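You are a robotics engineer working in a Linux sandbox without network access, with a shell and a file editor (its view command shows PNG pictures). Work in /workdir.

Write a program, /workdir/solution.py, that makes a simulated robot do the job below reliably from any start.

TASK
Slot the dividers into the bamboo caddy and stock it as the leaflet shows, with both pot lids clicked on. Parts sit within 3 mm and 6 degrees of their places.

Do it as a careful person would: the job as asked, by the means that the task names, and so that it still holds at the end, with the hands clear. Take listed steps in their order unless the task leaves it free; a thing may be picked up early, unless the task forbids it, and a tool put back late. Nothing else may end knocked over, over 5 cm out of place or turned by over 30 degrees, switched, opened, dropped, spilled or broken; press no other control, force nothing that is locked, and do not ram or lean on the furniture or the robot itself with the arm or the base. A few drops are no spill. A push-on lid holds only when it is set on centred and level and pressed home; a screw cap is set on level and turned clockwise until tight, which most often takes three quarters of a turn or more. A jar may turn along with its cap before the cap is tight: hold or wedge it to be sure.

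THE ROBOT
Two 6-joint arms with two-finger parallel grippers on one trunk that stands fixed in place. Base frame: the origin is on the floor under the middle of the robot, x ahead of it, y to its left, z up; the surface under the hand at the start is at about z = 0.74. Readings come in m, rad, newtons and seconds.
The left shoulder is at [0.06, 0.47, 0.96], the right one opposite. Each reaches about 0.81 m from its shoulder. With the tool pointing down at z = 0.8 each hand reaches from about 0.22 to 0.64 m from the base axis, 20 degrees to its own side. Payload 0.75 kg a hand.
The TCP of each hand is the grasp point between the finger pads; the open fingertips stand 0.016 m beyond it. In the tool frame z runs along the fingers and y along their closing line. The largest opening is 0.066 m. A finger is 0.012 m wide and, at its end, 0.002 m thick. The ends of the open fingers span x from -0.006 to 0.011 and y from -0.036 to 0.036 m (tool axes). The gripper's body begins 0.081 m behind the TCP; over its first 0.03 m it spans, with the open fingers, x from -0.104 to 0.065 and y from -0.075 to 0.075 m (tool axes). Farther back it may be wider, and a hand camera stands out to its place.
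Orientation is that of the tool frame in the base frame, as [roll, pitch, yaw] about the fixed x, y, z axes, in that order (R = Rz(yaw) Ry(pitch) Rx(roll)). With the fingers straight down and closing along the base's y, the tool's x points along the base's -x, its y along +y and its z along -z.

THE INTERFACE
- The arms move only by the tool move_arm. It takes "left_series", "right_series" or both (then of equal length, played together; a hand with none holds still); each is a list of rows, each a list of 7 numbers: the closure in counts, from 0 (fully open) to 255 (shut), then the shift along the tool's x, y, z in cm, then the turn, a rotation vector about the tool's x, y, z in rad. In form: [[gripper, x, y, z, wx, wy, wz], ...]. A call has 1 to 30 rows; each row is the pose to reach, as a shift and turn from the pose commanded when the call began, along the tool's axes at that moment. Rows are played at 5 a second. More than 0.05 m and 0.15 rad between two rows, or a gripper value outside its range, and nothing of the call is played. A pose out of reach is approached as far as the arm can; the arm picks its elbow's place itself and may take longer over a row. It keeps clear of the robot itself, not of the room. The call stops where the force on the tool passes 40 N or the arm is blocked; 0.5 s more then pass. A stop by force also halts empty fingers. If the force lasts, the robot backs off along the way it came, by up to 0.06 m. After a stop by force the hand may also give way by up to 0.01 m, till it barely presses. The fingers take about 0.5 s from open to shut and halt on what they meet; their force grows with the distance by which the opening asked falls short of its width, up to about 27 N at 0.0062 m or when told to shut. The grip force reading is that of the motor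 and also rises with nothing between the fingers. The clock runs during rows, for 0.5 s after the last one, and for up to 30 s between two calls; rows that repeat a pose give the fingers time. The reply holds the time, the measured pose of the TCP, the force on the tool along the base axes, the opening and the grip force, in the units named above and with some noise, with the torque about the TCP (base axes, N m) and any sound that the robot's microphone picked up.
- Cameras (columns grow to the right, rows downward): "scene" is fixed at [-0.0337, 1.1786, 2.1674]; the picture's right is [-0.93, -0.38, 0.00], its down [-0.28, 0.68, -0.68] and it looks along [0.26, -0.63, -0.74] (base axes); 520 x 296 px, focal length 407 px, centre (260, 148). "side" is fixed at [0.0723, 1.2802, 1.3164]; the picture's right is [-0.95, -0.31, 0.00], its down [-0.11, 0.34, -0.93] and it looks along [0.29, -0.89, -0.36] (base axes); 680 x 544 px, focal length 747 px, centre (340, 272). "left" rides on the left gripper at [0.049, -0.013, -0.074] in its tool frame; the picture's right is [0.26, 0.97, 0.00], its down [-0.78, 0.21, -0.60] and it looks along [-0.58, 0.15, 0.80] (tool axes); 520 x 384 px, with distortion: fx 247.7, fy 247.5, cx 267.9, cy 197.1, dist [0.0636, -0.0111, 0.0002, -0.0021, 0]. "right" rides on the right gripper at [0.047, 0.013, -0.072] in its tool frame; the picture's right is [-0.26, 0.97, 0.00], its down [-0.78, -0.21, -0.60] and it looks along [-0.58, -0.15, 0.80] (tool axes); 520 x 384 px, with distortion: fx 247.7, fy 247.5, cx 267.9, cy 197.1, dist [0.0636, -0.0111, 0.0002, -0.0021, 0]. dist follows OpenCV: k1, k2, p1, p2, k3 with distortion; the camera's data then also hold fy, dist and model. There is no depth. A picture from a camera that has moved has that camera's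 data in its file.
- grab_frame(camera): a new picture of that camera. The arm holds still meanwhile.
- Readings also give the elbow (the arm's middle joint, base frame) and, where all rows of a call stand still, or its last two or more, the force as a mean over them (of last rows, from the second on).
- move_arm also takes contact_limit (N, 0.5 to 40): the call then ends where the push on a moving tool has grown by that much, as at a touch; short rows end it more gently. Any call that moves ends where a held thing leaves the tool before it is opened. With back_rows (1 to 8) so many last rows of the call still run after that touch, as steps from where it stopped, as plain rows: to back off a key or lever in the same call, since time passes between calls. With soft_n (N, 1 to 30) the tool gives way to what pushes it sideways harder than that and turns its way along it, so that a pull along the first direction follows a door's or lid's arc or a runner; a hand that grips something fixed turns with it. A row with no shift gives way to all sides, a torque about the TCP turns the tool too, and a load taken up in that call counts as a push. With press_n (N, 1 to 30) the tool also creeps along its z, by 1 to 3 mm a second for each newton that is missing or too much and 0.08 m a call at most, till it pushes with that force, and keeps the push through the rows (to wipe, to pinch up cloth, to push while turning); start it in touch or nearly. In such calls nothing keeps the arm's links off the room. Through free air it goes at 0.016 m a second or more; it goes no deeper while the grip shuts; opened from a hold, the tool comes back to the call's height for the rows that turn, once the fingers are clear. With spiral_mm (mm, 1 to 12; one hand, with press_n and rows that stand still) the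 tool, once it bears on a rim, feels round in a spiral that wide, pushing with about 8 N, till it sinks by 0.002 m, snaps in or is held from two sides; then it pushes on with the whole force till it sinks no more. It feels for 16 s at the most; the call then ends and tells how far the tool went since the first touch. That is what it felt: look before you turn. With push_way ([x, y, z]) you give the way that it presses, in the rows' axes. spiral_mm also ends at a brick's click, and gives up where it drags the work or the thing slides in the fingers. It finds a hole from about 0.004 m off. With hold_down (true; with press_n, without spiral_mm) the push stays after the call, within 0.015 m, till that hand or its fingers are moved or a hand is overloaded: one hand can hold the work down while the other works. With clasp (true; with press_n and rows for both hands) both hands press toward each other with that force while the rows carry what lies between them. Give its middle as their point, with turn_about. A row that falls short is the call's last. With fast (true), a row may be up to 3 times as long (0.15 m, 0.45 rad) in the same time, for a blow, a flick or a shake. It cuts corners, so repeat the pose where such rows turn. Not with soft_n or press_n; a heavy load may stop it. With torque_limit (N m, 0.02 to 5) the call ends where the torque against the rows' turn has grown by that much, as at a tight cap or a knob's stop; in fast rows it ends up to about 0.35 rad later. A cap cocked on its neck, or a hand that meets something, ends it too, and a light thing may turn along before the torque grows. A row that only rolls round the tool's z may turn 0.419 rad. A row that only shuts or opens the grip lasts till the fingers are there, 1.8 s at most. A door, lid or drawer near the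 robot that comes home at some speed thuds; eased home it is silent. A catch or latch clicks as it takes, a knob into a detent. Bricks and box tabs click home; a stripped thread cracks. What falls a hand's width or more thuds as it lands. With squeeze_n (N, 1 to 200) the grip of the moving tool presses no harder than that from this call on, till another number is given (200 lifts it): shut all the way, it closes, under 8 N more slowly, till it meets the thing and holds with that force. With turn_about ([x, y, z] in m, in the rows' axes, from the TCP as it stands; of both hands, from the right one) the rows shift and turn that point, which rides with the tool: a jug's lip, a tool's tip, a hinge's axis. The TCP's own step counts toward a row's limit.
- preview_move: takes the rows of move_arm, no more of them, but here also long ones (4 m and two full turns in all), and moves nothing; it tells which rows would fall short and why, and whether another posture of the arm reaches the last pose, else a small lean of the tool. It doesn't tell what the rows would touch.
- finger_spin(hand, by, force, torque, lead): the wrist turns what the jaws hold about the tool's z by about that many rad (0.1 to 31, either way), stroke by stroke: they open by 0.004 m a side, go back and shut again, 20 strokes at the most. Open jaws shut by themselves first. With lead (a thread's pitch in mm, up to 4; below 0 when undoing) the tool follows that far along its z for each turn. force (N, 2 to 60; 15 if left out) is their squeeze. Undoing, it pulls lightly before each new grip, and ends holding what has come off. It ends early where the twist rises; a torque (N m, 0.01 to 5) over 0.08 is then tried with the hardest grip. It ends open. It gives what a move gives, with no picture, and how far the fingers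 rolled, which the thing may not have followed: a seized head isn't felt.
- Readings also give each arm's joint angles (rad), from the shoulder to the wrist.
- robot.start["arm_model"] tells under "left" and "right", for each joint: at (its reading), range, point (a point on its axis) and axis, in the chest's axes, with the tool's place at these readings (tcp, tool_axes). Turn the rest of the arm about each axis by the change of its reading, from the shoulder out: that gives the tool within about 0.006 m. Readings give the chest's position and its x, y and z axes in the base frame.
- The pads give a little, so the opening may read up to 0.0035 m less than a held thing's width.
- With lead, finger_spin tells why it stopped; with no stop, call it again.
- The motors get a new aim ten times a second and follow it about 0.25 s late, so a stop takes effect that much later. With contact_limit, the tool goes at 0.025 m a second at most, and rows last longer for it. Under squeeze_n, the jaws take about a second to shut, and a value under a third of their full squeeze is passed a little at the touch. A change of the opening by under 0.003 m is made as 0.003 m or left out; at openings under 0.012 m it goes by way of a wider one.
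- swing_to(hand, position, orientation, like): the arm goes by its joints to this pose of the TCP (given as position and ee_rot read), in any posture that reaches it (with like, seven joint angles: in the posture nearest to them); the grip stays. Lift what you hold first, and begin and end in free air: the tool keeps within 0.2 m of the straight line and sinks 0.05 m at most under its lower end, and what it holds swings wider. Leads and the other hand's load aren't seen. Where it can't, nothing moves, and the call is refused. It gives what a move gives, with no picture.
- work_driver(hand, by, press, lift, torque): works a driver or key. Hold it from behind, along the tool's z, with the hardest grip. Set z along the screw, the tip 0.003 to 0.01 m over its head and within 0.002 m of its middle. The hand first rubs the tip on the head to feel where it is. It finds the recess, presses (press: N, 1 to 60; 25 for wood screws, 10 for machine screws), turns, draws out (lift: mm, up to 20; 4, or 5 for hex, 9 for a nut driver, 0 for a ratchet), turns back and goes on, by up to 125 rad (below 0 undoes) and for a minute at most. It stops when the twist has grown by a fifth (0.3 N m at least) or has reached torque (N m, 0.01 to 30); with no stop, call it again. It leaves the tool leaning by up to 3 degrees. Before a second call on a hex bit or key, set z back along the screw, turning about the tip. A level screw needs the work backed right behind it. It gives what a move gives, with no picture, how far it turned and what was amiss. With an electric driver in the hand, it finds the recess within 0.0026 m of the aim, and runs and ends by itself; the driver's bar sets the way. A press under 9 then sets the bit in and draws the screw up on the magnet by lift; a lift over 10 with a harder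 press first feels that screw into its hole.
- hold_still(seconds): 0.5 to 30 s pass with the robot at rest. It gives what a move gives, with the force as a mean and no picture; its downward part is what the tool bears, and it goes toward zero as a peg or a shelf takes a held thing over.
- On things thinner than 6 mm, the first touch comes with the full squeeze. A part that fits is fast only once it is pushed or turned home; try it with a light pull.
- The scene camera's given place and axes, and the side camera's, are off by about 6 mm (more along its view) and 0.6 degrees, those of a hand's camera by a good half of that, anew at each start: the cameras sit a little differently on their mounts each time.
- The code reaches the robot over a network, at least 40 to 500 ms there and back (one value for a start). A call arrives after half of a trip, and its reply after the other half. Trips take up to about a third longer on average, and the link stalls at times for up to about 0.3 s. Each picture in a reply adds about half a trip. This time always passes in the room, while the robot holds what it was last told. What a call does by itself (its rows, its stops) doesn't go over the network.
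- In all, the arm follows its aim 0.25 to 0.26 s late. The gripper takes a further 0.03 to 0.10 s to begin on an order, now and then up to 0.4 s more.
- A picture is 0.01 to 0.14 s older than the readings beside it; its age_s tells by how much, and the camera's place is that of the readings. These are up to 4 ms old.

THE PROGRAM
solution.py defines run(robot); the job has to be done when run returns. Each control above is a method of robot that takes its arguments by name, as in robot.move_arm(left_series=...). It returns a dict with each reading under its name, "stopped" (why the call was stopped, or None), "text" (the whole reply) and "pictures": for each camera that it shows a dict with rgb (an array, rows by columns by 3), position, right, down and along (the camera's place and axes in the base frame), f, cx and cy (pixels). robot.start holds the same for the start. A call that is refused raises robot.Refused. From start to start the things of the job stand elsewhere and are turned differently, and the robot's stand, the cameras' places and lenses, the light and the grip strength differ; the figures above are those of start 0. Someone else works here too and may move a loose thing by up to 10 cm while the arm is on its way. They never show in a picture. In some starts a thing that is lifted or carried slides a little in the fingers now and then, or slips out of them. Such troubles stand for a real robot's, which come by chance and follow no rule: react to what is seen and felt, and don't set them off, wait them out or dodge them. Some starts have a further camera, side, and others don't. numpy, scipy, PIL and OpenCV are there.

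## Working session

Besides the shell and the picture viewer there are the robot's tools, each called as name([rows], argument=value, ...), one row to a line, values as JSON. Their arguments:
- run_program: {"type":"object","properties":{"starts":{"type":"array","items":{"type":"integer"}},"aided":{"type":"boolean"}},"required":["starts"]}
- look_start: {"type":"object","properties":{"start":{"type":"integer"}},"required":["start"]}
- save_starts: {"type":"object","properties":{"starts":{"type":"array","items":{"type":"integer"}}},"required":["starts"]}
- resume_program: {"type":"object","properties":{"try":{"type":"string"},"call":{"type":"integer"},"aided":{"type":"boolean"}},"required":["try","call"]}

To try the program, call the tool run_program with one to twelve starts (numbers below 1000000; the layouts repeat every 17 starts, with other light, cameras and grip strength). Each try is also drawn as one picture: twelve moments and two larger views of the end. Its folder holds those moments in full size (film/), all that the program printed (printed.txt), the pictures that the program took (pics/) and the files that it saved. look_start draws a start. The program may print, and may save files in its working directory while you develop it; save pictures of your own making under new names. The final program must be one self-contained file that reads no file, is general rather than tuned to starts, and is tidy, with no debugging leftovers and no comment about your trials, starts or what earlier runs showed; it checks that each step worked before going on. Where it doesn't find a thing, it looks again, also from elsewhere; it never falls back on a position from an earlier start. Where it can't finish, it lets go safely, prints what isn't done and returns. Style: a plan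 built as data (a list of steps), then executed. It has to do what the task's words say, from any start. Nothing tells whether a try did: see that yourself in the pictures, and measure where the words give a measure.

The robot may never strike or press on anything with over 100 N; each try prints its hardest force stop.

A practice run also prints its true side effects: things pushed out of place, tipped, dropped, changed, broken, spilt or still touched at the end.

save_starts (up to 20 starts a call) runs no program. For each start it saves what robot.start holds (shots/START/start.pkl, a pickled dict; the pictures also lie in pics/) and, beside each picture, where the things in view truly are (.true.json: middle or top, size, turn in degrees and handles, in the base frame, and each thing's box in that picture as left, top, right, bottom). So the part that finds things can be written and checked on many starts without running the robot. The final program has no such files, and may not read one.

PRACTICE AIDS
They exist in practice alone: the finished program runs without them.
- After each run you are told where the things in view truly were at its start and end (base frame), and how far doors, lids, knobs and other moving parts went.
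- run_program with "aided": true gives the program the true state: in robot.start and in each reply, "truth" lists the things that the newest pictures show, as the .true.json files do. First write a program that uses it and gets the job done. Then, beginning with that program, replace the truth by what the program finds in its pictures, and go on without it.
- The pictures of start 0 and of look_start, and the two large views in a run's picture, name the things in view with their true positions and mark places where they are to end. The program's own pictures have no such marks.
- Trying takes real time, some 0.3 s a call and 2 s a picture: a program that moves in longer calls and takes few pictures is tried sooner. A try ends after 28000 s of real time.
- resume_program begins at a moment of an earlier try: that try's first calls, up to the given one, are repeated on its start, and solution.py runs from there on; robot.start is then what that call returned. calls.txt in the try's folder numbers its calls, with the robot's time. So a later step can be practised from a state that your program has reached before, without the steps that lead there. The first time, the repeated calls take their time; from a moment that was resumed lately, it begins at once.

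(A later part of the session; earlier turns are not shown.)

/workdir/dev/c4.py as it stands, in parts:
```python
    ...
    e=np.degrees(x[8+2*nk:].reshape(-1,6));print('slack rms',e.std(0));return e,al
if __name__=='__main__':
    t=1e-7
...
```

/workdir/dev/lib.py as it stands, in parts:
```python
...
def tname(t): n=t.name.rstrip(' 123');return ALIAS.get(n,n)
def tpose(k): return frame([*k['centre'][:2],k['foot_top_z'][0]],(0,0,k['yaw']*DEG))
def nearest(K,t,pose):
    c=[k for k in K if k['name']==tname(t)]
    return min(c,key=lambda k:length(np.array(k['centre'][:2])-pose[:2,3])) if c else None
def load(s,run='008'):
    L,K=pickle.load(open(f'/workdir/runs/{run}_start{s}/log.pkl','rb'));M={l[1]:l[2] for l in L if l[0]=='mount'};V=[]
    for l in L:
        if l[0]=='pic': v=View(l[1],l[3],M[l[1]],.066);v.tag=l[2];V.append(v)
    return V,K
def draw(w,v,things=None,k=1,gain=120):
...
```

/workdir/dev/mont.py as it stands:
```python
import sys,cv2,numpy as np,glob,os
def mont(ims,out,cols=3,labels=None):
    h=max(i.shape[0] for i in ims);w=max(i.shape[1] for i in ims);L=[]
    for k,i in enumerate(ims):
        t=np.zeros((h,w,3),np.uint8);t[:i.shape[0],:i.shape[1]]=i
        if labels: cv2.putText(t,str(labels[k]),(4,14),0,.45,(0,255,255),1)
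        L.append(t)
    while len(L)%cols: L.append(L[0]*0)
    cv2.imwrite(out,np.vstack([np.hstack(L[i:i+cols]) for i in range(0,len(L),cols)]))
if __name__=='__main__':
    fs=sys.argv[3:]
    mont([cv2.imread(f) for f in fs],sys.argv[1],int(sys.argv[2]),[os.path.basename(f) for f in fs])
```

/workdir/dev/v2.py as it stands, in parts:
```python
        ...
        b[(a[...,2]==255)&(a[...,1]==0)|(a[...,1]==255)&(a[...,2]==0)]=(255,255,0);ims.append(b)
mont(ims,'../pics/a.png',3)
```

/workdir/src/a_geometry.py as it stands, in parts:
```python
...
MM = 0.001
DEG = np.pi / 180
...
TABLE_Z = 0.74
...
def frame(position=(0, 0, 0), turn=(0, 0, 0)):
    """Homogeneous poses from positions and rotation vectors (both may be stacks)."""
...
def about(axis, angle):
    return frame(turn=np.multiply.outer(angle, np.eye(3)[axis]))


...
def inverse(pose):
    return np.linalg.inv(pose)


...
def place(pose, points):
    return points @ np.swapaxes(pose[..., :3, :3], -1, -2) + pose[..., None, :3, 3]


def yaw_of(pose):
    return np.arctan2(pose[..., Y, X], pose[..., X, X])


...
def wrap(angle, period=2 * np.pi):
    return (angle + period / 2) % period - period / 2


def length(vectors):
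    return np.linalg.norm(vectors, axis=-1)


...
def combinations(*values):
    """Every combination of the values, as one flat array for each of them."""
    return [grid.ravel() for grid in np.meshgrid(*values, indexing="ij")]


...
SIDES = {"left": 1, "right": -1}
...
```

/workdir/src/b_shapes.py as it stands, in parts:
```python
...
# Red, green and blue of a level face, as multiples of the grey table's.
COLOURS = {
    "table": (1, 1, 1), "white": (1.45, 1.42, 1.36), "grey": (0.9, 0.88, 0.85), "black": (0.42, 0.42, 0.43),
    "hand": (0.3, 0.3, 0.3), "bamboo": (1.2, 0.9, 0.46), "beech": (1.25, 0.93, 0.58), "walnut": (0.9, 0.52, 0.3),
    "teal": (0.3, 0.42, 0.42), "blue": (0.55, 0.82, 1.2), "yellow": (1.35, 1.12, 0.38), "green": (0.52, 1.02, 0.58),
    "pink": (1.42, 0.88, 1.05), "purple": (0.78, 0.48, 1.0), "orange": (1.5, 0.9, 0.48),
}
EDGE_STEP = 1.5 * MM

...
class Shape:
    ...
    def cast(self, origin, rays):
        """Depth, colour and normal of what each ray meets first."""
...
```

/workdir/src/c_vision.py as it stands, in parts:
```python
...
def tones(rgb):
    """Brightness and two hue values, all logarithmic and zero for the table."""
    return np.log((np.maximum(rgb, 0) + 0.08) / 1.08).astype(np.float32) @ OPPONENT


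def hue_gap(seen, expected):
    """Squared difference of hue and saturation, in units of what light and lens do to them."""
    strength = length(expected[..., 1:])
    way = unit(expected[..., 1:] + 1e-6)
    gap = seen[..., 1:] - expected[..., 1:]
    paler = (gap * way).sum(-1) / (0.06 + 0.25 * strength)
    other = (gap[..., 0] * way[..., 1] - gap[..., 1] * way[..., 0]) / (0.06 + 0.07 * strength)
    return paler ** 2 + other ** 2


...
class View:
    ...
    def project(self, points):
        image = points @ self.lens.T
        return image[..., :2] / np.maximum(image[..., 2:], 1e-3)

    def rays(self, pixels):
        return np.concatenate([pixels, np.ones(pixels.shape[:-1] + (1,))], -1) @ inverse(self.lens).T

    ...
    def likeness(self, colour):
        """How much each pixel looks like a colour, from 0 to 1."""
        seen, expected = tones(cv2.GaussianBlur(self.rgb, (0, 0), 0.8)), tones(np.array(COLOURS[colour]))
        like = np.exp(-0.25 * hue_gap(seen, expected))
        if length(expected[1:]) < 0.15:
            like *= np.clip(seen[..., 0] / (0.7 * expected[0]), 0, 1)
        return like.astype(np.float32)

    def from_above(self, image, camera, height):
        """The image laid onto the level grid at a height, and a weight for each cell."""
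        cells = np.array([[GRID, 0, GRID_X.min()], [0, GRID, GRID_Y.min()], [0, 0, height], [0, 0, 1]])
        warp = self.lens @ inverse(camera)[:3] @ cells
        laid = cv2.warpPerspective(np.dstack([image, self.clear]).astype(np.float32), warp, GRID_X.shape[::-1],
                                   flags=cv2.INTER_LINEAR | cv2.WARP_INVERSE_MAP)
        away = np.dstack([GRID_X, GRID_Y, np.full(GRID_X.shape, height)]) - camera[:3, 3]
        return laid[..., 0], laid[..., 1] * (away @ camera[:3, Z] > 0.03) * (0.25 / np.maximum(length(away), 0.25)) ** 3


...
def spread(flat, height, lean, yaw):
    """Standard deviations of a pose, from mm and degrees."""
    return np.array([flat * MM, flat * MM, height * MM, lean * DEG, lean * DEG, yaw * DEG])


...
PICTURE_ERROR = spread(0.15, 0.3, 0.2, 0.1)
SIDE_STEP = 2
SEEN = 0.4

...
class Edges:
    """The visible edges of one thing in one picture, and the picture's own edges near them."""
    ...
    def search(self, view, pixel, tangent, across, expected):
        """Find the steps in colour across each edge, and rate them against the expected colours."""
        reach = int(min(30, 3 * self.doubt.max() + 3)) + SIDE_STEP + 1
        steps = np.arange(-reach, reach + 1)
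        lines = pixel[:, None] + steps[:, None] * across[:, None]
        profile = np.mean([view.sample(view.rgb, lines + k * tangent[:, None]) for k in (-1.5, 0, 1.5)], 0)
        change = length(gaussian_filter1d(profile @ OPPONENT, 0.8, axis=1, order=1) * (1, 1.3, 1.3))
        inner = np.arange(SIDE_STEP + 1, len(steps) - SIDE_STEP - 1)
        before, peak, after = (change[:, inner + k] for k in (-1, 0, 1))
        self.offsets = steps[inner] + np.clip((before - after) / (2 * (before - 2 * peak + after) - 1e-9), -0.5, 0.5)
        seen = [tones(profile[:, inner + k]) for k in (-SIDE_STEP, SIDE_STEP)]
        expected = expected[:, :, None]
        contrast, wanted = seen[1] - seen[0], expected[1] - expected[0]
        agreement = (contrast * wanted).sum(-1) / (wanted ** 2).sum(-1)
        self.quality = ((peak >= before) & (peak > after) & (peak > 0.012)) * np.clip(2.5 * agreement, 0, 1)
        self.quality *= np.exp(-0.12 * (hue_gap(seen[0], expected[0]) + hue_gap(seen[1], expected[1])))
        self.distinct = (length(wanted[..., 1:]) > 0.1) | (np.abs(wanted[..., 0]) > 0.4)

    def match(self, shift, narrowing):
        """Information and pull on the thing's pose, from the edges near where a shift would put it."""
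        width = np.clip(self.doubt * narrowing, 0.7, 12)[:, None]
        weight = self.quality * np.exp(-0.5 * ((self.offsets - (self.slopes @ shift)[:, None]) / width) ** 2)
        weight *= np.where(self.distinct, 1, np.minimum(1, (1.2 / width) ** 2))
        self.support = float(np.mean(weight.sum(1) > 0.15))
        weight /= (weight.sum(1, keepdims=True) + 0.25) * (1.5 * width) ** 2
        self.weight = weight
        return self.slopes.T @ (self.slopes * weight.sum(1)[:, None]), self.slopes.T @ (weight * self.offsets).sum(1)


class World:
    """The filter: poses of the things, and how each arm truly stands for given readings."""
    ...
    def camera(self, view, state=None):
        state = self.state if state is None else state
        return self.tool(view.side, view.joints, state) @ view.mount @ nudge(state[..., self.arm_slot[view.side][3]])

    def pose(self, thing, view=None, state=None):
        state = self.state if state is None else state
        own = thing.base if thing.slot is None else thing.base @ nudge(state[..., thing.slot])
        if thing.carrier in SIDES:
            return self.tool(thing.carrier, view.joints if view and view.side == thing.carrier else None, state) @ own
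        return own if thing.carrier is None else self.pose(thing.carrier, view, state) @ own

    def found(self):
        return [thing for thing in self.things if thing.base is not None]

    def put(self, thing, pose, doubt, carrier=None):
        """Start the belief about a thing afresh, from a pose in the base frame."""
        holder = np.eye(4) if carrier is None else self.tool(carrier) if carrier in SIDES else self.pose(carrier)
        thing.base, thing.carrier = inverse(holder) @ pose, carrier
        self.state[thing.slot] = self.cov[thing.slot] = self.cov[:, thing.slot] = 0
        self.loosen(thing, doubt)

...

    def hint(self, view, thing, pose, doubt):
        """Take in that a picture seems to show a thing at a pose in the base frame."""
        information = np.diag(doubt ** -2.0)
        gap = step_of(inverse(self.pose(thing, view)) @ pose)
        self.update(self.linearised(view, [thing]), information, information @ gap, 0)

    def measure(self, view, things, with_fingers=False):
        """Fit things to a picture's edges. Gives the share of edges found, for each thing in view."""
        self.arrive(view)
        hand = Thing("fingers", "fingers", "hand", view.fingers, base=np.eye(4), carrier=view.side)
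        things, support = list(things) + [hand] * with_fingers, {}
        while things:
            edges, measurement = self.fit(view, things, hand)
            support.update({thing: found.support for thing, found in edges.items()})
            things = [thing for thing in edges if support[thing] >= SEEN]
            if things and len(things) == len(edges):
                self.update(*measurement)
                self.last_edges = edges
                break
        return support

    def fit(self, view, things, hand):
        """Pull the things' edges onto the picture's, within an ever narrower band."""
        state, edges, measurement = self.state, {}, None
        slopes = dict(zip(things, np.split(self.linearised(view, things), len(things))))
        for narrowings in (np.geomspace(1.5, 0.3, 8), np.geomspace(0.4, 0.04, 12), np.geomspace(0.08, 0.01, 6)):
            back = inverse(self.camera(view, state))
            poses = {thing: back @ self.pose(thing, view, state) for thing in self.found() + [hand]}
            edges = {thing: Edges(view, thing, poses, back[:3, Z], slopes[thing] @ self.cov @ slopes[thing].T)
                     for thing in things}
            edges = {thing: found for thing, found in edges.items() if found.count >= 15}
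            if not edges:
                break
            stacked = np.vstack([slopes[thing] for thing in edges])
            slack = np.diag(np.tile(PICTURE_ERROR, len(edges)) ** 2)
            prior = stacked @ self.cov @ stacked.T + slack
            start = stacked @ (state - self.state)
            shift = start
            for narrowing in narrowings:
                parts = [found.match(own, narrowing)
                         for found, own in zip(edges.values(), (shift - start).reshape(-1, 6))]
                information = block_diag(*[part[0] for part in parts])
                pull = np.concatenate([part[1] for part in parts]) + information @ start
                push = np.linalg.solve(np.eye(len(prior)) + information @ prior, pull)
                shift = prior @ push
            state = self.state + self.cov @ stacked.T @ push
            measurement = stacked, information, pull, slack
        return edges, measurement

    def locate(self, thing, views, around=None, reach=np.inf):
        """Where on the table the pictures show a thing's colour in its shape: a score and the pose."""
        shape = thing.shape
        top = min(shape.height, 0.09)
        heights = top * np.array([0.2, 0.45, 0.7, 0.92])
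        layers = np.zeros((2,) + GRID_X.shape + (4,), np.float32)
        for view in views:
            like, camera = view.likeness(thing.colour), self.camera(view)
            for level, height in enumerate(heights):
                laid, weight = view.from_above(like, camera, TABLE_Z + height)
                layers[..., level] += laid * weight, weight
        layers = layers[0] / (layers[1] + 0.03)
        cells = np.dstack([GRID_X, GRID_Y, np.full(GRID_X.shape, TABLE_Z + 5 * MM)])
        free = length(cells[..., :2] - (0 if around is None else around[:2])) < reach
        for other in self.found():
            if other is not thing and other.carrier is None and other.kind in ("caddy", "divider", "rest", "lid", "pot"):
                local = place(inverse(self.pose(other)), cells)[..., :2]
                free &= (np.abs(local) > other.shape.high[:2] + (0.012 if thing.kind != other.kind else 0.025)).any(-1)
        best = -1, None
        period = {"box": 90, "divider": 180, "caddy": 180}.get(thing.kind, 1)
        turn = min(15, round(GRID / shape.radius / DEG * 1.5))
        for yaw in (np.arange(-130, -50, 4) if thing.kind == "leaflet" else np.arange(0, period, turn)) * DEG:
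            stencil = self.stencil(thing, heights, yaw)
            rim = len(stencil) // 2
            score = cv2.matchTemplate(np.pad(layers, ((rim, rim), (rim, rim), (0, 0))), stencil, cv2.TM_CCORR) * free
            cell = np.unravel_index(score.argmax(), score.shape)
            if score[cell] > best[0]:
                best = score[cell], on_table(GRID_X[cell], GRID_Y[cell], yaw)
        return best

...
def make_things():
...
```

View /workdir/pics/a.png

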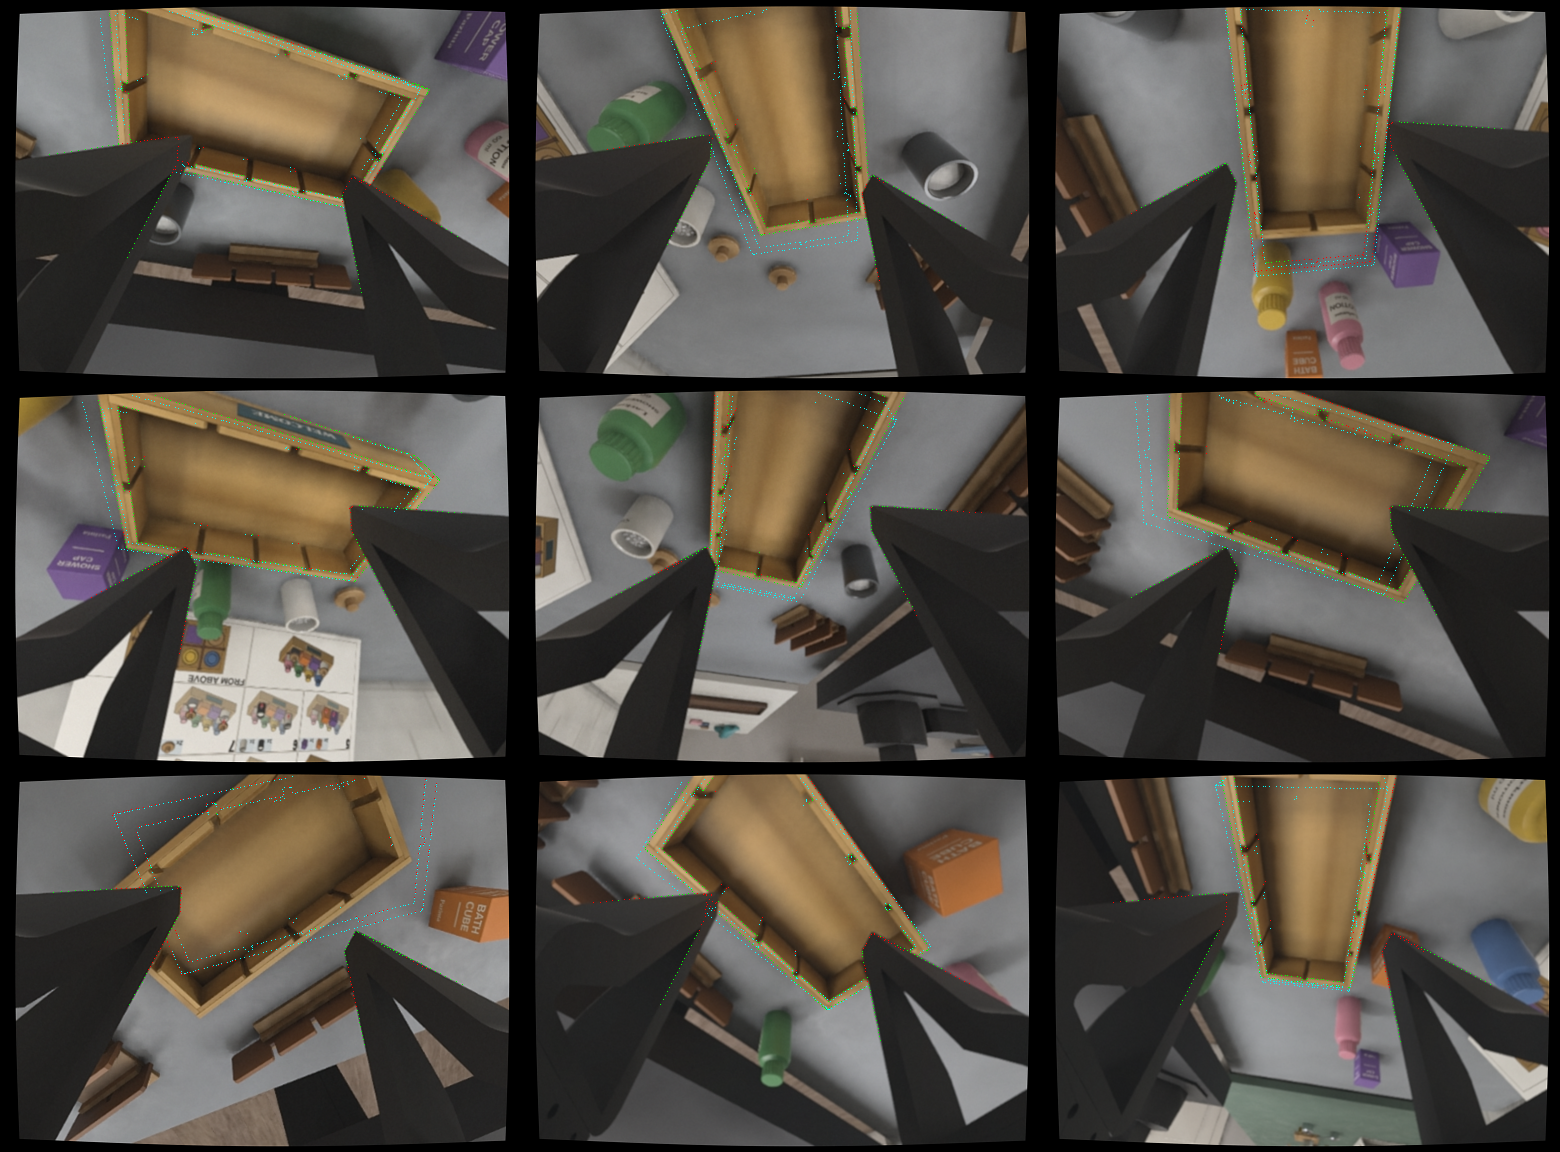

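```bash
cd /workdir; python - <<'E'
s=open('src/c_vision.py').read()
a=s.index("    def hint(self");b=s.index("    def measure(self")
s=s[:a]+s[b:]
s=s.replace("reach = int(min(30, 3 * self.doubt.max() + 3))","reach = int(min(55, 3 * self.doubt.max() + 3))")
s=s.replace('''    def match(self, shift, narrowing):''','''    def best_guess(self, doubt):
        """The shift, out of many within the doubt, that lays most edges on edges of the picture."""
        blur = max(1.0, 0.2 * np.median(self.doubt))
        worth = blur * 2.5 * gaussian_filter1d(self.quality * np.where(self.distinct, 1, 1 / blur ** 2), blur, axis=1)
        worth = np.pad(np.minimum(worth, 0.7), ((0, 0), (1, 1)))
        shifts = 1.2 * TRIALS @ np.linalg.cholesky(doubt + 1e-12 * np.eye(6)).T
        columns = np.clip(np.round(shifts @ self.slopes.T).astype(int) + worth.shape[1] // 2, 0, worth.shape[1] - 1)
        return shifts[(worth[np.arange(self.count), columns].mean(1) - 0.004 * length(TRIALS) ** 2).argmax()]

    def match(self, shift, narrowing):''')
s=s.replace("SIDE_STEP = 2\n","TRIALS = np.random.default_rng(0).normal(size=(3000, 6))\nSIDE_STEP = 2\n")
s=s.replace("""for narrowings in (np.geomspace(1.5, 0.3, 8), np.geomspace(0.4, 0.04, 12), np.geomspace(0.08, 0.01, 6)):""","""doubts = {thing: slopes[thing] @ self.cov @ slopes[thing].T for thing in things}
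        for narrowings in (np.geomspace(0.4, 0.15, 6), np.geomspace(0.25, 0.04, 10), np.geomspace(0.06, 0.01, 6)):""")
s=s.replace("""Edges(view, thing, poses, back[:3, Z], slopes[thing] @ self.cov @ slopes[thing].T)
                     for thing in things}""","""Edges(view, thing, poses, back[:3, Z], doubts[thing]) for thing in things}""")
s=s.replace("""            shift = start
""","""            shift = start if measurement else np.concatenate([edges[thing].best_guess(doubts[thing]) for thing in edges])
""")
s=s.replace("layers[..., level] += laid * weight, weight","layers[..., level] += (laid - 0.4) * weight, weight")
open('src/c_vision.py','w').write(s)
E
cat > dev/v1.py <<'E'
from lib import *
def calibrate(V,verbose=True):
    w=World(make_things());T={t.name:t for t in w.things};c=T['caddy'];P0=w.cov.copy()
    S=[v for v in V if v.tag=='survey'];C=[v for v in V if v.tag=='caddy']
    sc,p=w.locate(c,S);w.put(c,p,spread(15,.3,.05,4))
    if verbose: print('caddy',round(sc,2),p[:2,3],yaw_of(p)/DEG)
    def shown(v):
        u=v.project(place(inverse(w.camera(v))@w.pose(c),c.shape.points));m=np.pad(v.clear,1)
        return m[np.clip(u[:,1]+1,0,v.size[1]+1).astype(int),np.clip(u[:,0]+1,0,v.size[0]+1).astype(int)].mean()/length(w.camera(v)[:3,3]-w.pose(c)[:3,3])**.5
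    for rnd in range(2):
        if rnd: p=w.pose(c);w.cov=P0*.3;w.put(c,p,spread(8,.3,.05,2))
        o=[]
        for v in sorted(S+C,key=shown,reverse=True):
            r=w.measure(v,[c],True);o.append(v.side[0]+v.tag[0]+'%d/%d'%(100*r.get(c,0),100*list(r.values())[-1]))
        if verbose: print(' ',*o);print('  ',w.pose(c)[:3,3]*1e3,round(yaw_of(w.pose(c))/DEG,1),[(w.state[w.arm_slot[h][0]]/DEG) for h in SIDES])
    return w,T,S,C
if __name__=='__main__':
    s=int(sys.argv[1]);t0=time.time();V,K=load(s)
    w,T,S,C=calibrate(V);print(round(time.time()-t0),[(k['centre'],k['yaw']) for k in K if 'caddy' in k['name']])
    mont([draw(w,v) for v in C+S[4:5]],'../pics/a.png',3)
E
cd dev; export OMP_NUM_THREADS=1; echo 0 3 4 5 7 10 15 | xargs -n1 -P2 sh -c 'python v1.py $0 > /tmp/o$0 2>&1'; cat /tmp/o{0,3,4,5,7,10,15}
```

```text
caddy 0.44 [0.49 0.03] 105.0
  lc84/86 rc97/88 rc92/62 rs88/75 ls66/90 rc95/94 rc89/76 lc96/90 lc93/86 ls58/90 rs81/78 ls65/90 rs84/67 ls65/76 ls75/96 lc85/57 ls94/92 rs97/63 rs76/97 rs87/95 ls0/85 ls0/96 rs0/96 rs0/92
   [483.63  41.95 739.9 ] 99.5 [array([ 0.56, -0.18,  0.08, -2.03,  1.03, -1.59]), array([-0.14,  0.87, -0.58,  1.67,  0.64, -0.54])]
  rc93/62 rc97/87 ls84/91 rs88/75 rc95/94 rc90/76 lc80/86 lc93/86 lc96/90 ls58/90 rs82/78 ls67/76 ls66/90 rs85/67 lc84/57 ls75/96 ls95/92 rs97/63 rs75/97 rs87/95 ls0/85 ls0/96 rs0/96 rs0/92
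   [483.47  42.21 739.82] 99.5 [array([ 0.55, -0.19,  0.16, -2.01,  1.01, -1.57]), array([-0.1 ,  1.1 , -0.72,  1.65,  0.71, -0.51])]
5 [([0.489, 0.038, 0.762], 99.0)]
caddy 0.43 [ 0.54 -0.02] 78.0
  rc94/73 rs90/70 rc83/75 ls86/87 lc97/80 lc96/81 lc87/63 rs80/70 ls81/78 rc91/81 lc91/91 rs66/85 rs82/74 ls62/83 rc86/79 ls81/86 rs95/78 ls68/82 ls92/78 rs52/81 ls0/77 ls0/87 rs0/73 rs0/78
   [522.13 -18.15 739.82] 81.2 [array([-1.87,  0.73, -0.55,  3.93,  3.26,  0.5 ]), array([-0.42, -0.81, -0.68,  1.78,  1.95, -0.23])]
  rc94/68 rc82/76 rs88/70 ls86/87 lc97/78 lc96/80 rc91/81 rs78/70 lc86/64 lc91/91 ls78/77 rs66/86 rs82/75 ls62/83 rc86/79 ls81/85 rs95/78 ls70/82 ls93/78 rs54/81 ls0/77 ls0/87 rs0/75 rs0/78
   [522.04 -18.24 739.67] 81.1 [array([-1.86,  0.91, -0.67,  3.92,  3.33,  0.47]), array([-0.42, -0.93, -0.7 ,  1.78,  1.93, -0.13])]
5 [([0.528, -0.021, 0.762], 81.0)]
caddy 0.38 [0.51 0.02] 114.0
  lc94/92 rc95/88 rc92/62 rc93/74 lc93/80 rs81/75 rc93/80 ls70/86 lc93/82 ls76/88 ls89/71 rs74/88 rs62/90 lc95/79 rs82/62 ls78/90 ls96/83 ls84/80 rs97/66 rs76/86 ls0/75 ls0/90 rs0/78 rs0/92
   [518.62  -1.7  739.99] 108.1 [array([ 1.56,  0.8 , -0.64, -1.46, -2.07,  0.89]), array([ 0.53,  0.48, -0.12, -3.2 ,  1.31, -4.36])]
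  lc94/92 rc94/92 rc92/63 lc93/80 rs82/77 rc94/74 ls68/85 lc93/82 lc95/79 rs75/88 rc93/80 rs82/63 ls86/70 ls75/88 rs63/90 ls78/88 ls96/83 ls84/80 rs97/66 rs76/86 ls0/74 ls0/90 rs0/78 rs0/92
   [518.85  -1.9  740.  ] 108.1 [array([ 1.54,  0.94, -0.74, -1.45, -2.05,  0.84]), array([ 0.51,  0.51, -0.11, -3.22,  1.33, -4.37])]
5 [([0.518, 0.005, 0.762], 109.0)]
caddy 0.46 [0.4  0.08] 89.99999999999999
  rc83/89 rc91/63 lc78/78 ls74/86 ls80/82 rs67/68 lc85/76 rc77/72 lc92/52 rc89/86 rs70/80 ls63/92 lc92/73 ls81/90 ls82/81 rs81/92 ls65/92 ls98/92 rs57/95 ls0/85 rs0/78 rs0/94 rs0/90 rs0/90
   [411.1   79.12 739.95] 89.6 [array([ 0.72, -0.4 ,  0.53, -1.14, -1.46,  1.53]), array([-0.65,  0.  ,  0.19,  1.51, -0.32, -1.07])]
  rc91/63 rc81/87 lc77/78 rc88/86 ls74/86 lc86/77 ls80/82 rs67/68 lc92/52 rc78/72 ls61/92 rs70/80 lc92/73 ls82/81 ls83/90 rs82/92 ls65/92 rs54/95 ls98/92 ls0/85 rs0/78 rs0/94 rs0/90 rs0/90
   [411.11  79.1  739.9 ] 89.6 [array([ 0.73, -0.41,  0.61, -1.14, -1.47,  1.53]), array([-0.67,  0.01,  0.22,  1.53, -0.34, -1.11])]
5 [([0.409, 0.08, 0.762], -90.0)]
caddy 0.41 [ 0.47 -0.01] 171.0
  rc95/66 lc94/81 lc95/68 rc94/74 ls70/88 rc93/72 lc94/87 rc95/71 rs82/64 rs80/79 rs69/84 ls72/73 ls74/93 ls87/84 rs69/75 ls76/87 lc90/88 rs97/72 ls82/93 rs67/81 ls0/80 ls0/88 rs0/92 rs0/93
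   [466.64  -4.26 740.01] 170.1 [array([-0.47,  0.86, -0.31,  0.92,  2.36,  2.47]), array([ 0.94, -0.1 ,  0.33, -1.59, -0.06, -0.98])]
  rc95/66 lc94/81 ls71/88 rc94/74 rc93/71 lc95/69 rs70/76 rc95/72 rs68/84 ls75/93 rs82/64 lc90/88 rs80/79 ls76/87 lc94/87 ls72/73 ls87/84 rs97/72 ls82/93 rs67/81 ls0/80 ls0/88 rs0/92 rs0/93
   [466.87  -4.39 740.02] 170.1 [array([-0.47,  1.  , -0.4 ,  0.91,  2.38,  2.46]), array([ 0.94, -0.13,  0.39, -1.62, -0.08, -0.97])]
5 [([0.471, -0.005, 0.762], 170.0)]
caddy 0.44 [ 0.38 -0.02] 89.99999999999999
  rc91/60 lc90/90 rs80/71 ls79/80 lc76/47 lc78/52 lc96/73 rc89/74 rc44/61 ls69/89 rc78/57 rs81/81 ls76/87 ls82/92 rs67/71 rs80/75 rs63/76 ls0/87 ls77/84 ls0/83 ls0/90 rs0/74 rs0/74 rs0/67
   [371.54 -16.81 739.86] 90.3 [array([ 0.94,  1.01, -0.58, -2.53,  2.43,  2.93]), array([ 0.37, -0.94,  0.55,  0.18,  1.08,  2.14])]
  rc90/60 rs80/74 lc88/90 lc76/47 lc79/53 ls79/80 rc79/58 lc96/71 ls69/89 rc80/58 rc90/75 rs80/82 ls76/87 rs68/70 ls82/91 rs63/77 rs80/75 ls77/84 ls0/86 ls0/83 ls0/91 rs0/76 rs0/74 rs0/69
   [371.72 -16.48 739.75] 90.3 [array([ 0.92,  1.21, -0.75, -2.55,  2.55,  2.89]), array([ 0.33, -0.98,  0.57,  0.15,  1.13,  2.22])]
5 [([0.379, -0.019, 0.762], -90.0)]
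caddy 0.36 [ 0.52 -0.08] 0.0
  rc94/69 rs81/65 ls86/78 lc94/89 lc94/94 ls77/93 lc96/82 lc84/88 rc93/74 rs55/76 rc90/72 rs96/75 ls64/91 rs91/75 rc93/75 rs96/68 ls84/88 ls68/84 rs61/70 ls94/88 ls0/82 ls0/94 rs0/78 rs0/73
   [511.31 -93.11 739.86] -5.7 [array([-0.95,  0.79, -0.46,  3.23,  1.97,  0.85]), array([ 1.62, -1.18, -0.2 , -4.47,  1.49, -1.66])]
  rc94/69 lc93/90 rs80/66 ls75/78 lc95/82 rc93/77 ls76/92 rs62/76 lc84/88 rs91/75 rc94/73 ls65/91 lc94/94 rc91/73 rs96/69 rs97/77 ls84/88 rs62/70 ls70/84 ls100/88 ls0/82 ls0/94 rs0/78 rs0/74
   [510.6  -93.35 739.72] -5.8 [array([-0.9 ,  0.92, -0.44,  3.24,  1.94,  0.87]), array([ 1.69, -1.47, -0.16, -4.52,  1.51, -1.4 ])]
4 [([0.516, -0.091, 0.762], 174.0)]
```

```bash
cd /workdir/dev; cat > v3.py <<'E'
from v1 import *
ON=spread(5,.2,.05,5)
def survey(V,K,verbose=True):
    w,T,S,C=calibrate(V,False);out=[]
    for t in w.things[1:]:
        if t.kind=='rest':
            D=[x for x in w.things if x.name.startswith(t.name.split()[0]+' div')]
            P=np.array([w.pose(d) for d in D]);p=P[length(P[:,:3,3]-P[:,:3,3].mean(0)).argmin()].copy();p[2,3]=TABLE_Z;sc=0
        else: sc,p=w.locate(t,S+C)
        if t.kind=='divider': p[2,3]+=REST_FLOOR*MM
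        w.put(t,p,ON*(3 if t.kind=='leaflet' else 1));k=nearest(K,t,p)
        out.append('%s %.2f %s'%(t.name,sc,'%d'%(1e3*length(p[:2,3]-k['centre'][:2])) if k else '?'))
    if verbose: print(', '.join(out))
    sup={}
    for v in S+C+[v for v in V if v not in S+C]:
        for t,x in w.measure(v,[t for t in w.things if t.kind!='leaflet'],True).items(): sup.setdefault(t.name,[]).append(x)
    if verbose:
        for t in w.things:
            p=w.pose(t);k=nearest(K,t,p)
            if k: print('  ',t.name,(p[:2,3]-k['centre'][:2])*1e3,round(wrap(yaw_of(p)/DEG-k['yaw'],90 if t.kind=='box' else 180),1) if t.kind not in('bottle','pot','lid') else '',np.percentile(sup.get(t.name,[0]),[10,50,90]),len(sup.get(t.name,[])))
    return w,T,S,C
if __name__=='__main__':
    s=int(sys.argv[1]);t0=time.time();V,K=load(s);w,T,S,C=survey(V,K);print(round(time.time()-t0))
    pickle.dump((w.state,w.cov,[t.base for t in w.things]),open(f'/tmp/w{s}.pkl','wb'))
E
export OMP_NUM_THREADS=1; echo 0 3 4 5 7 10 15 | xargs -n1 -P2 sh -c 'python v3.py $0 > /tmp/o$0 2>&1'; cat /tmp/o0; head -qn1 /tmp/o{3,4,5,7,10,15}
```

```text
leaflet 0.13 ?, long divider 0.16 5, short divider 1 0.25 5, short divider 2 0.23 5, short divider 3 0.22 579, long rest 0.00 5, short rest 0.00 35, shampoo 0.37 7, conditioner 0.45 6, shower gel 0.26 5, lotion 0.39 8, shower cap box 0.27 9, bath cube box 0.51 2, swab pot 0.46 725, pad pot 0.30 7, lid 1 0.52 5, lid 2 0.52 5
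   caddy [-4.05  3.87] 0.6 [0.64 0.8  0.96] 33
   long divider [-5.81  0.35] 0.4 [0.1  0.41 0.63] 24
   short divider 1 [-3.36  3.51] 0.6 [0.29 0.57 0.74] 21
   short divider 2 [-3.97  3.28] 0.7 [0.47 0.65 0.91] 24
   short divider 3 [ -29. -579.] 13.0 [0.01 0.14 0.24] 14
   long rest [-3.15  3.1 ] -0.0 [0.3  0.68 0.87] 22
   short rest [ 30.53 -16.59] 0.6 [0.24 0.4  0.52] 24
   shampoo [-2.43  3.39]  [0.71 0.9  0.97] 19
   conditioner [-1.23  4.06]  [0.77 0.87 0.93] 16
   shower gel [-1.31  3.7 ]  [0.75 0.81 0.89] 19
   lotion [-2.63  3.71]  [0.83 0.92 0.96] 22
   shower cap box [-2.91  3.2 ] -0.1 [0.82 0.93 0.98] 25
   bath cube box [-1.6   2.76] -0.1 [0.72 0.86 0.95] 13
   swab pot [ 388. -613.]  [0.   0.03 0.23] 8
   pad pot [-3.99  4.39]  [0.54 0.81 0.92] 21
   lid 1 [-5.36  3.23]  [0.79 0.91 0.97] 13
   lid 2 [-4.24  2.95]  [0.82 0.88 1.  ] 14
34
leaflet 0.12 18, long divider 0.19 7, short divider 1 0.24 6, short divider 2 0.23 465, short divider 3 0.22 6, long rest 0.00 7, short rest 0.00 34, shampoo 0.29 7, conditioner 0.38 6, shower gel 0.28 7, lotion 0.34 7, shower cap box 0.24 9, bath cube box 0.46 4, swab pot 0.45 629, pad pot 0.23 612, lid 1 0.53 3, lid 2 0.50 8
leaflet 0.10 ?, long divider 0.22 6, short divider 1 0.26 7, short divider 2 0.24 4, short divider 3 0.24 438, long rest 0.00 6, short rest 0.00 4, shampoo 0.36 13, conditioner 0.37 9, shower gel 0.30 6, lotion 0.38 8, shower cap box 0.30 7, bath cube box 0.52 1, swab pot 0.45 407, pad pot 0.28 30, lid 1 0.47 13, lid 2 0.45 8
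leaflet 0.13 14, long divider 0.16 2, short divider 1 0.26 4, short divider 2 0.25 6, short divider 3 0.25 3, long rest 0.00 2, short rest 0.00 4, shampoo 0.33 3, conditioner 0.41 3, shower gel 0.26 2, lotion 0.31 4, shower cap box 0.29 3, bath cube box 0.54 1, swab pot 0.48 235, pad pot 0.26 6, lid 1 0.54 4, lid 2 0.52 4
leaflet 0.14 19, long divider 0.20 4, short divider 1 0.26 333, short divider 2 0.21 5, short divider 3 0.21 322, long rest 0.00 4, short rest 0.00 221, shampoo 0.36 7, conditioner 0.38 2, shower gel 0.27 4, lotion 0.33 1, shower cap box 0.31 4, bath cube box 0.20 247, swab pot 0.46 769, pad pot 0.28 24, lid 1 0.54 5, lid 2 0.51 7
leaflet 0.10 18, long divider 0.19 5, short divider 1 0.23 6, short divider 2 0.20 327, short divider 3 0.19 9, long rest 0.00 5, short rest 0.00 31, shampoo 0.36 10, conditioner 0.34 6, shower gel 0.27 6, lotion 0.38 9, shower cap box 0.34 8, bath cube box 0.32 8, swab pot 0.46 424, pad pot 0.27 13, lid 1 0.50 8, lid 2 0.47 7
leaflet 0.12 18, long divider 0.22 8, short divider 1 0.30 5, short divider 2 0.27 5, short divider 3 0.26 219, long rest 0.00 8, short rest 0.00 5, shampoo 0.38 7, conditioner 0.44 2, shower gel 0.21 2, lotion 0.32 7, shower cap box 0.29 2, bath cube box 0.50 6, swab pot 0.49 288, pad pot 0.26 569, lid 1 0.53 5, lid 2 0.52 7
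```

```bash
cd /workdir/dev; cat > v4.py <<'E'
from v1 import *
def truthworld(s):
    V,K=load(s);w,T,S,C=calibrate(V,False);used=[]
    kc=[k for k in K if 'caddy' in k['name']][0];d=w.pose(T['caddy'])[:3,3]-tpose(kc)[:3,3];d[2]=0
    if abs(wrap(yaw_of(w.pose(T['caddy']))-kc['yaw']*DEG))>1: T['caddy'].base=w.pose(T['caddy'])@about(Z,np.pi);w.put(T['caddy'],T['caddy'].base,spread(3,.2,.05,1))
    for t in w.things[1:]:
        c=[k for k in K if k['name']==tname(t) and id(k) not in used and (t.kind!='rest' or (k['size'][0]>.1)==(t.name[0]=='l'))]
        if c: used.append(id(c[0]));w.put(t,frame(d*(t.kind!='leaflet'))@tpose(c[0]),spread(3,.2,.05,1.5))
    for i in range(2):
        for v in V: w.measure(v,[t for t in w.found() if t.kind!='leaflet'],True)
    pickle.dump((w.state,w.cov,[t.base for t in w.things]),open(f'/tmp/t{s}.pkl','wb'))
def getworld(s):
    w=World(make_things());w.state,w.cov,B=pickle.load(open(f'/tmp/t{s}.pkl','rb'))
    for t,b in zip(w.things,B): t.base=b
    return w,{t.name:t for t in w.things}
if __name__=='__main__': truthworld(int(sys.argv[1]))
E
export OMP_NUM_THREADS=1; echo 0 3 4 5 7 10 15 | xargs -n1 -P2 python v4.py
cat > v5.py <<'E'
from v4 import *
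import matplotlib;matplotlib.use('Agg');import matplotlib.pyplot as plt
names=list(COLOURS);pal=np.array([COLOURS[n] for n in names]);D=[]
for s in(0,3,4,5,7,10,15):
    V,K=load(s);w,T=getworld(s)
    for v in V[::2]:
        px=np.stack(combinations(np.arange(10,510,5),np.arange(10,370,5)),-1);px=px[v.clear[px[:,1],px[:,0]]]
        C=w.camera(v);back=inverse(C);rays=v.rays(px.astype(float));dep=np.full(len(px),9.);cl=np.zeros(len(px),int);nz=np.ones(len(px));kind=np.zeros(len(px),int)
        for i,t in enumerate(w.things):
            if t.base is None: continue
            b=inverse(back@w.pose(t));h,c,n=t.shape.cast(b[:3,3],rays@b[:3,:3].T);m=h<dep;dep[m]=h[m];cl[m]=length(c[m,None]-pal).argmin(1);nz[m]=n[m,2];kind[m]=i+1
        r=rays@C[:3,:3].T;sp=C[:3,3]+r*(TABLE_Z-C[2,3])/np.minimum(r[:,2:],-1e-3);ok=(dep<.45)|((dep==9)&(np.abs(sp[:,:2]-(.42,0))<(.18,.55)).all(1))
        tn=tones(cv2.GaussianBlur(v.rgb,(0,0),.8))[px[:,1],px[:,0]];D.append(np.c_[np.full(len(px),s*2+(v.side=='left')),cl,nz,kind,tn][ok])
D=np.concatenate(D);pickle.dump(D,open('/tmp/col.pkl','wb'))
tn=[t.name for t in w.things]
groups=[('table',D[:,3]==0)]+[(n,(D[:,3]==i+1)&(D[:,1]!=names.index('grey'))) for i,n in enumerate(tn) if n[-1] not in '23']+[('grey'+n[0],(D[:,3]==tn.index(n)+1)&(D[:,1]==names.index('grey'))) for n in('swab pot','pad pot')]
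for n,m in groups:
    o=''
    for f in(D[:,2]>.7,D[:,2]<.3):
        x=D[m&f]
        if len(x)<50: continue
        med=np.median(x[:,4:],0);per=np.array([np.median(x[x[:,0]==c,4:],0) for c in set(x[:,0]) if (x[:,0]==c).sum()>15]);rgb=np.exp(med@inverse(OPPONENT))*1.08-.08
        o+=f' | rgb{rgb} t{med} mad{1.48*np.median(np.abs(x[:,4:]-med),0)} cam{per.std(0)}'
    print(n,o)
E
python v5.py
```

```text
Traceback (most recent call last):
  File "/workdir/dev/v5.py", line 2, in <module>
    import matplotlib;matplotlib.use('Agg');import matplotlib.pyplot as plt
    ^^^^^^^^^^^^^^^^^
ModuleNotFoundError: No module named 'matplotlib'
```

```bash
cd /workdir/dev; sed -i '2d' v5.py; python v5.py
```

```text
table  | rgb[1.01 1.01 1.01] t[ 0.01 -0.   -0.  ] mad[0.09 0.01 0.01] cam[0. 0. 0.]
caddy  | rgb[1.15 0.91 0.58] t[-0.15  0.22  0.52] mad[0.2  0.02 0.06] cam[0.05 0.   0.01] | rgb[0.81 0.61 0.37] t[-0.51  0.25  0.56] mad[0.22 0.05 0.11] cam[0.05 0.01 0.02]
leaflet 
long divider  | rgb[0.9  0.67 0.49] t[-0.36  0.28  0.4 ] mad[0.21 0.05 0.1 ] cam[0.14 0.03 0.06] | rgb[0.5  0.37 0.28] t[-0.86  0.26  0.35] mad[0.2  0.06 0.1 ] cam[0.16 0.03 0.03]
short divider 1  | rgb[0.92 0.68 0.51] t[-0.35  0.27  0.39] mad[0.14 0.04 0.08] cam[0.15 0.03 0.03] | rgb[0.52 0.38 0.29] t[-0.84  0.27  0.35] mad[0.33 0.05 0.1 ] cam[0.19 0.02 0.04]
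long rest  | rgb[0.73 0.58 0.43] t[-0.51  0.2   0.37] mad[0.33 0.02 0.04] cam[0.16 0.01 0.02] | rgb[0.54 0.42 0.31] t[-0.78  0.21  0.36] mad[0.21 0.05 0.08] cam[0.18 0.01 0.04]
short rest  | rgb[0.8  0.64 0.47] t[-0.43  0.2   0.36] mad[0.22 0.02 0.03] cam[0.05 0.01 0.01] | rgb[0.66 0.52 0.38] t[-0.61  0.21  0.37] mad[0.24 0.03 0.07] cam[0.08 0.01 0.03]
shampoo  | rgb[0.72 0.89 1.16] t[-0.09 -0.19 -0.34] mad[0.12 0.03 0.04] cam[0.09 0.02 0.02] | rgb[0.55 0.67 0.86] t[-0.35 -0.17 -0.32] mad[0.22 0.07 0.09] cam[0.09 0.04 0.06]
conditioner  | rgb[1.46 1.23 0.59] t[0.02 0.16 0.75] mad[0.09 0.02 0.09] cam[0.04 0.01 0.06] | rgb[1.09 0.91 0.45] t[-0.24  0.17  0.71] mad[0.21 0.03 0.16] cam[0.08 0.03 0.16]
shower gel  | rgb[0.75 1.05 0.74] t[-0.16 -0.31  0.17] mad[0.13 0.05 0.02] cam[0.09 0.02 0.02] | rgb[0.55 0.76 0.53] t[-0.45 -0.29  0.17] mad[0.2  0.07 0.05] cam[0.06 0.06 0.02]
lotion  | rgb[1.46 1.01 1.09] t[0.15 0.34 0.11] mad[0.1  0.03 0.01] cam[0.06 0.01 0.01] | rgb[1.11 0.76 0.82] t[-0.11  0.35  0.11] mad[0.19 0.05 0.02] cam[0.07 0.06 0.01]
shower cap box  | rgb[0.96 0.77 1.14] t[-0.05  0.2  -0.26] mad[0.06 0.03 0.02] cam[0.06 0.02 0.01] | rgb[0.63 0.5  0.71] t[-0.45  0.19 -0.2 ] mad[0.21 0.05 0.08] cam[0.07 0.02 0.03]
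bath cube box  | rgb[1.51 0.96 0.53] t[-0.07  0.43  0.74] mad[0.1  0.03 0.08] cam[0.06 0.03 0.09] | rgb[1.   0.67 0.43] t[-0.37  0.36  0.57] mad[0.22 0.1  0.21] cam[0.04 0.02 0.05]
swab pot  | rgb[1.43 1.4  1.34] t[0.31 0.02 0.05] mad[0.1  0.01 0.01] cam[0.1  0.   0.01] | rgb[1.07 1.04 0.99] t[0.03 0.02 0.06] mad[0.15 0.01 0.01] cam[0.06 0.   0.01]
pad pot  | rgb[0.63 0.62 0.61] t[-0.43  0.01  0.02] mad[0.18 0.01 0.02] cam[0.12 0.01 0.01] | rgb[0.46 0.46 0.46] t[-0.69 -0.01 -0.01] mad[0.18 0.01 0.01] cam[0.06 0.01 0.01]
lid 1  | rgb[1.11 0.9  0.65] t[-0.13  0.2   0.39] mad[0.12 0.02 0.05] cam[0.06 0.01 0.03] | rgb[0.81 0.65 0.47] t[-0.42  0.2   0.38] mad[0.2  0.05 0.11] cam[0.08 0.01 0.03]
greys  | rgb[0.99 0.96 0.92] t[-0.04  0.03  0.06] mad[0.21 0.01 0.02] cam[0.07 0.   0.  ]
greyp  | rgb[0.78 0.76 0.74] t[-0.26  0.02  0.04] mad[0.48 0.01 0.01] cam[0.13 0.   0.01]
```

```bash
cd /workdir; python - <<'E'
s=open('src/b_shapes.py').read()
a=s.index('COLOURS = {');b=s.index('EDGE_STEP =')
s=s[:a]+'''COLOURS = {
    "white": (1.43, 1.4, 1.34), "grey": (0.9, 0.87, 0.84), "black": (0.6, 0.6, 0.6), "hand": (0.3, 0.3, 0.3),
    "bamboo": (1.2, 0.94, 0.59), "beech": (1.11, 0.89, 0.65), "walnut": (0.84, 0.62, 0.46), "teal": (0.45, 0.55, 0.55),
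    "blue": (0.72, 0.89, 1.16), "yellow": (1.46, 1.23, 0.6), "green": (0.75, 1.05, 0.74), "pink": (1.46, 1.01, 1.09),
    "purple": (0.94, 0.75, 1.1), "orange": (1.48, 0.96, 0.55),
}
'''+s[b:]
open('src/b_shapes.py','w').write(s)
s=open('src/c_vision.py').read()
s=s.replace('''def hue_gap(seen, expected):
    """Squared difference of hue and saturation, in units of what light and lens do to them."""''','''def hue_gap(seen, expected, noise):
    """Squared difference of hue and saturation, in units of what light and noise do to them."""''')
s=s.replace("(0.06 + 0.25 * strength)","(noise + 0.18 * strength)").replace("(0.06 + 0.07 * strength)","(noise + 0.03 * strength)")
s=s.replace("hue_gap(seen[0], expected[0]) + hue_gap(seen[1], expected[1])","hue_gap(seen[0], expected[0], 0.06) + hue_gap(seen[1], expected[1], 0.06)")
a=s.index("        like = np.exp(-0.25 * hue_gap");b=s.index("    def from_above")
s=s[:a]+'''        brighter = seen[..., 0] - expected[0]
        odd = np.maximum(brighter - 0.15, -brighter - (0.35 if colour == "white" else 0.7)).clip(0) / 0.08
        return np.exp(-0.25 * (hue_gap(seen, expected, 0.014) + odd ** 2)).astype(np.float32)

'''+s[b:]
open('src/c_vision.py','w').write(s)
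E
cd dev; export OMP_NUM_THREADS=1; echo 0 3 4 5 7 10 15 | xargs -n1 -P2 python v4.py
cat > v6.py <<'E'
from v4 import *
def crop(w,v,t,k=3,R=None):
    im=draw(w,v,[t],k,150);u=v.project(place(inverse(w.camera(v))@w.pose(t,v),t.shape.middle[None]))[0]
    im=np.pad(im,((400,400),(400,400),(0,0)));x,y=(u*k+400).astype(int);return im[y-190:y+190,x-190:x+190]
if __name__=='__main__':
    ims=[]
    for s,names in((0,('lid 1','swab pot','pad pot','shampoo')),(5,('lid 2','swab pot','pad pot','lotion')),(10,('long divider','short divider 2','bath cube box','shower gel'))):
        V,K=load(s);w,T=getworld(s)
        for n in names:
            t=T[n];c=[v for v in V if v.tag==tname(t)];v=min(c,key=lambda v:length(v.project(place(inverse(w.camera(v))@w.pose(t),t.shape.middle[None]))[0]-(267,110)))
            ims.append(crop(w,v,t,4 if t.kind in('lid','pot') else 3))
    mont(ims,'../pics/a.png',4)
E
python v6.py
```

```text
(no output)
```

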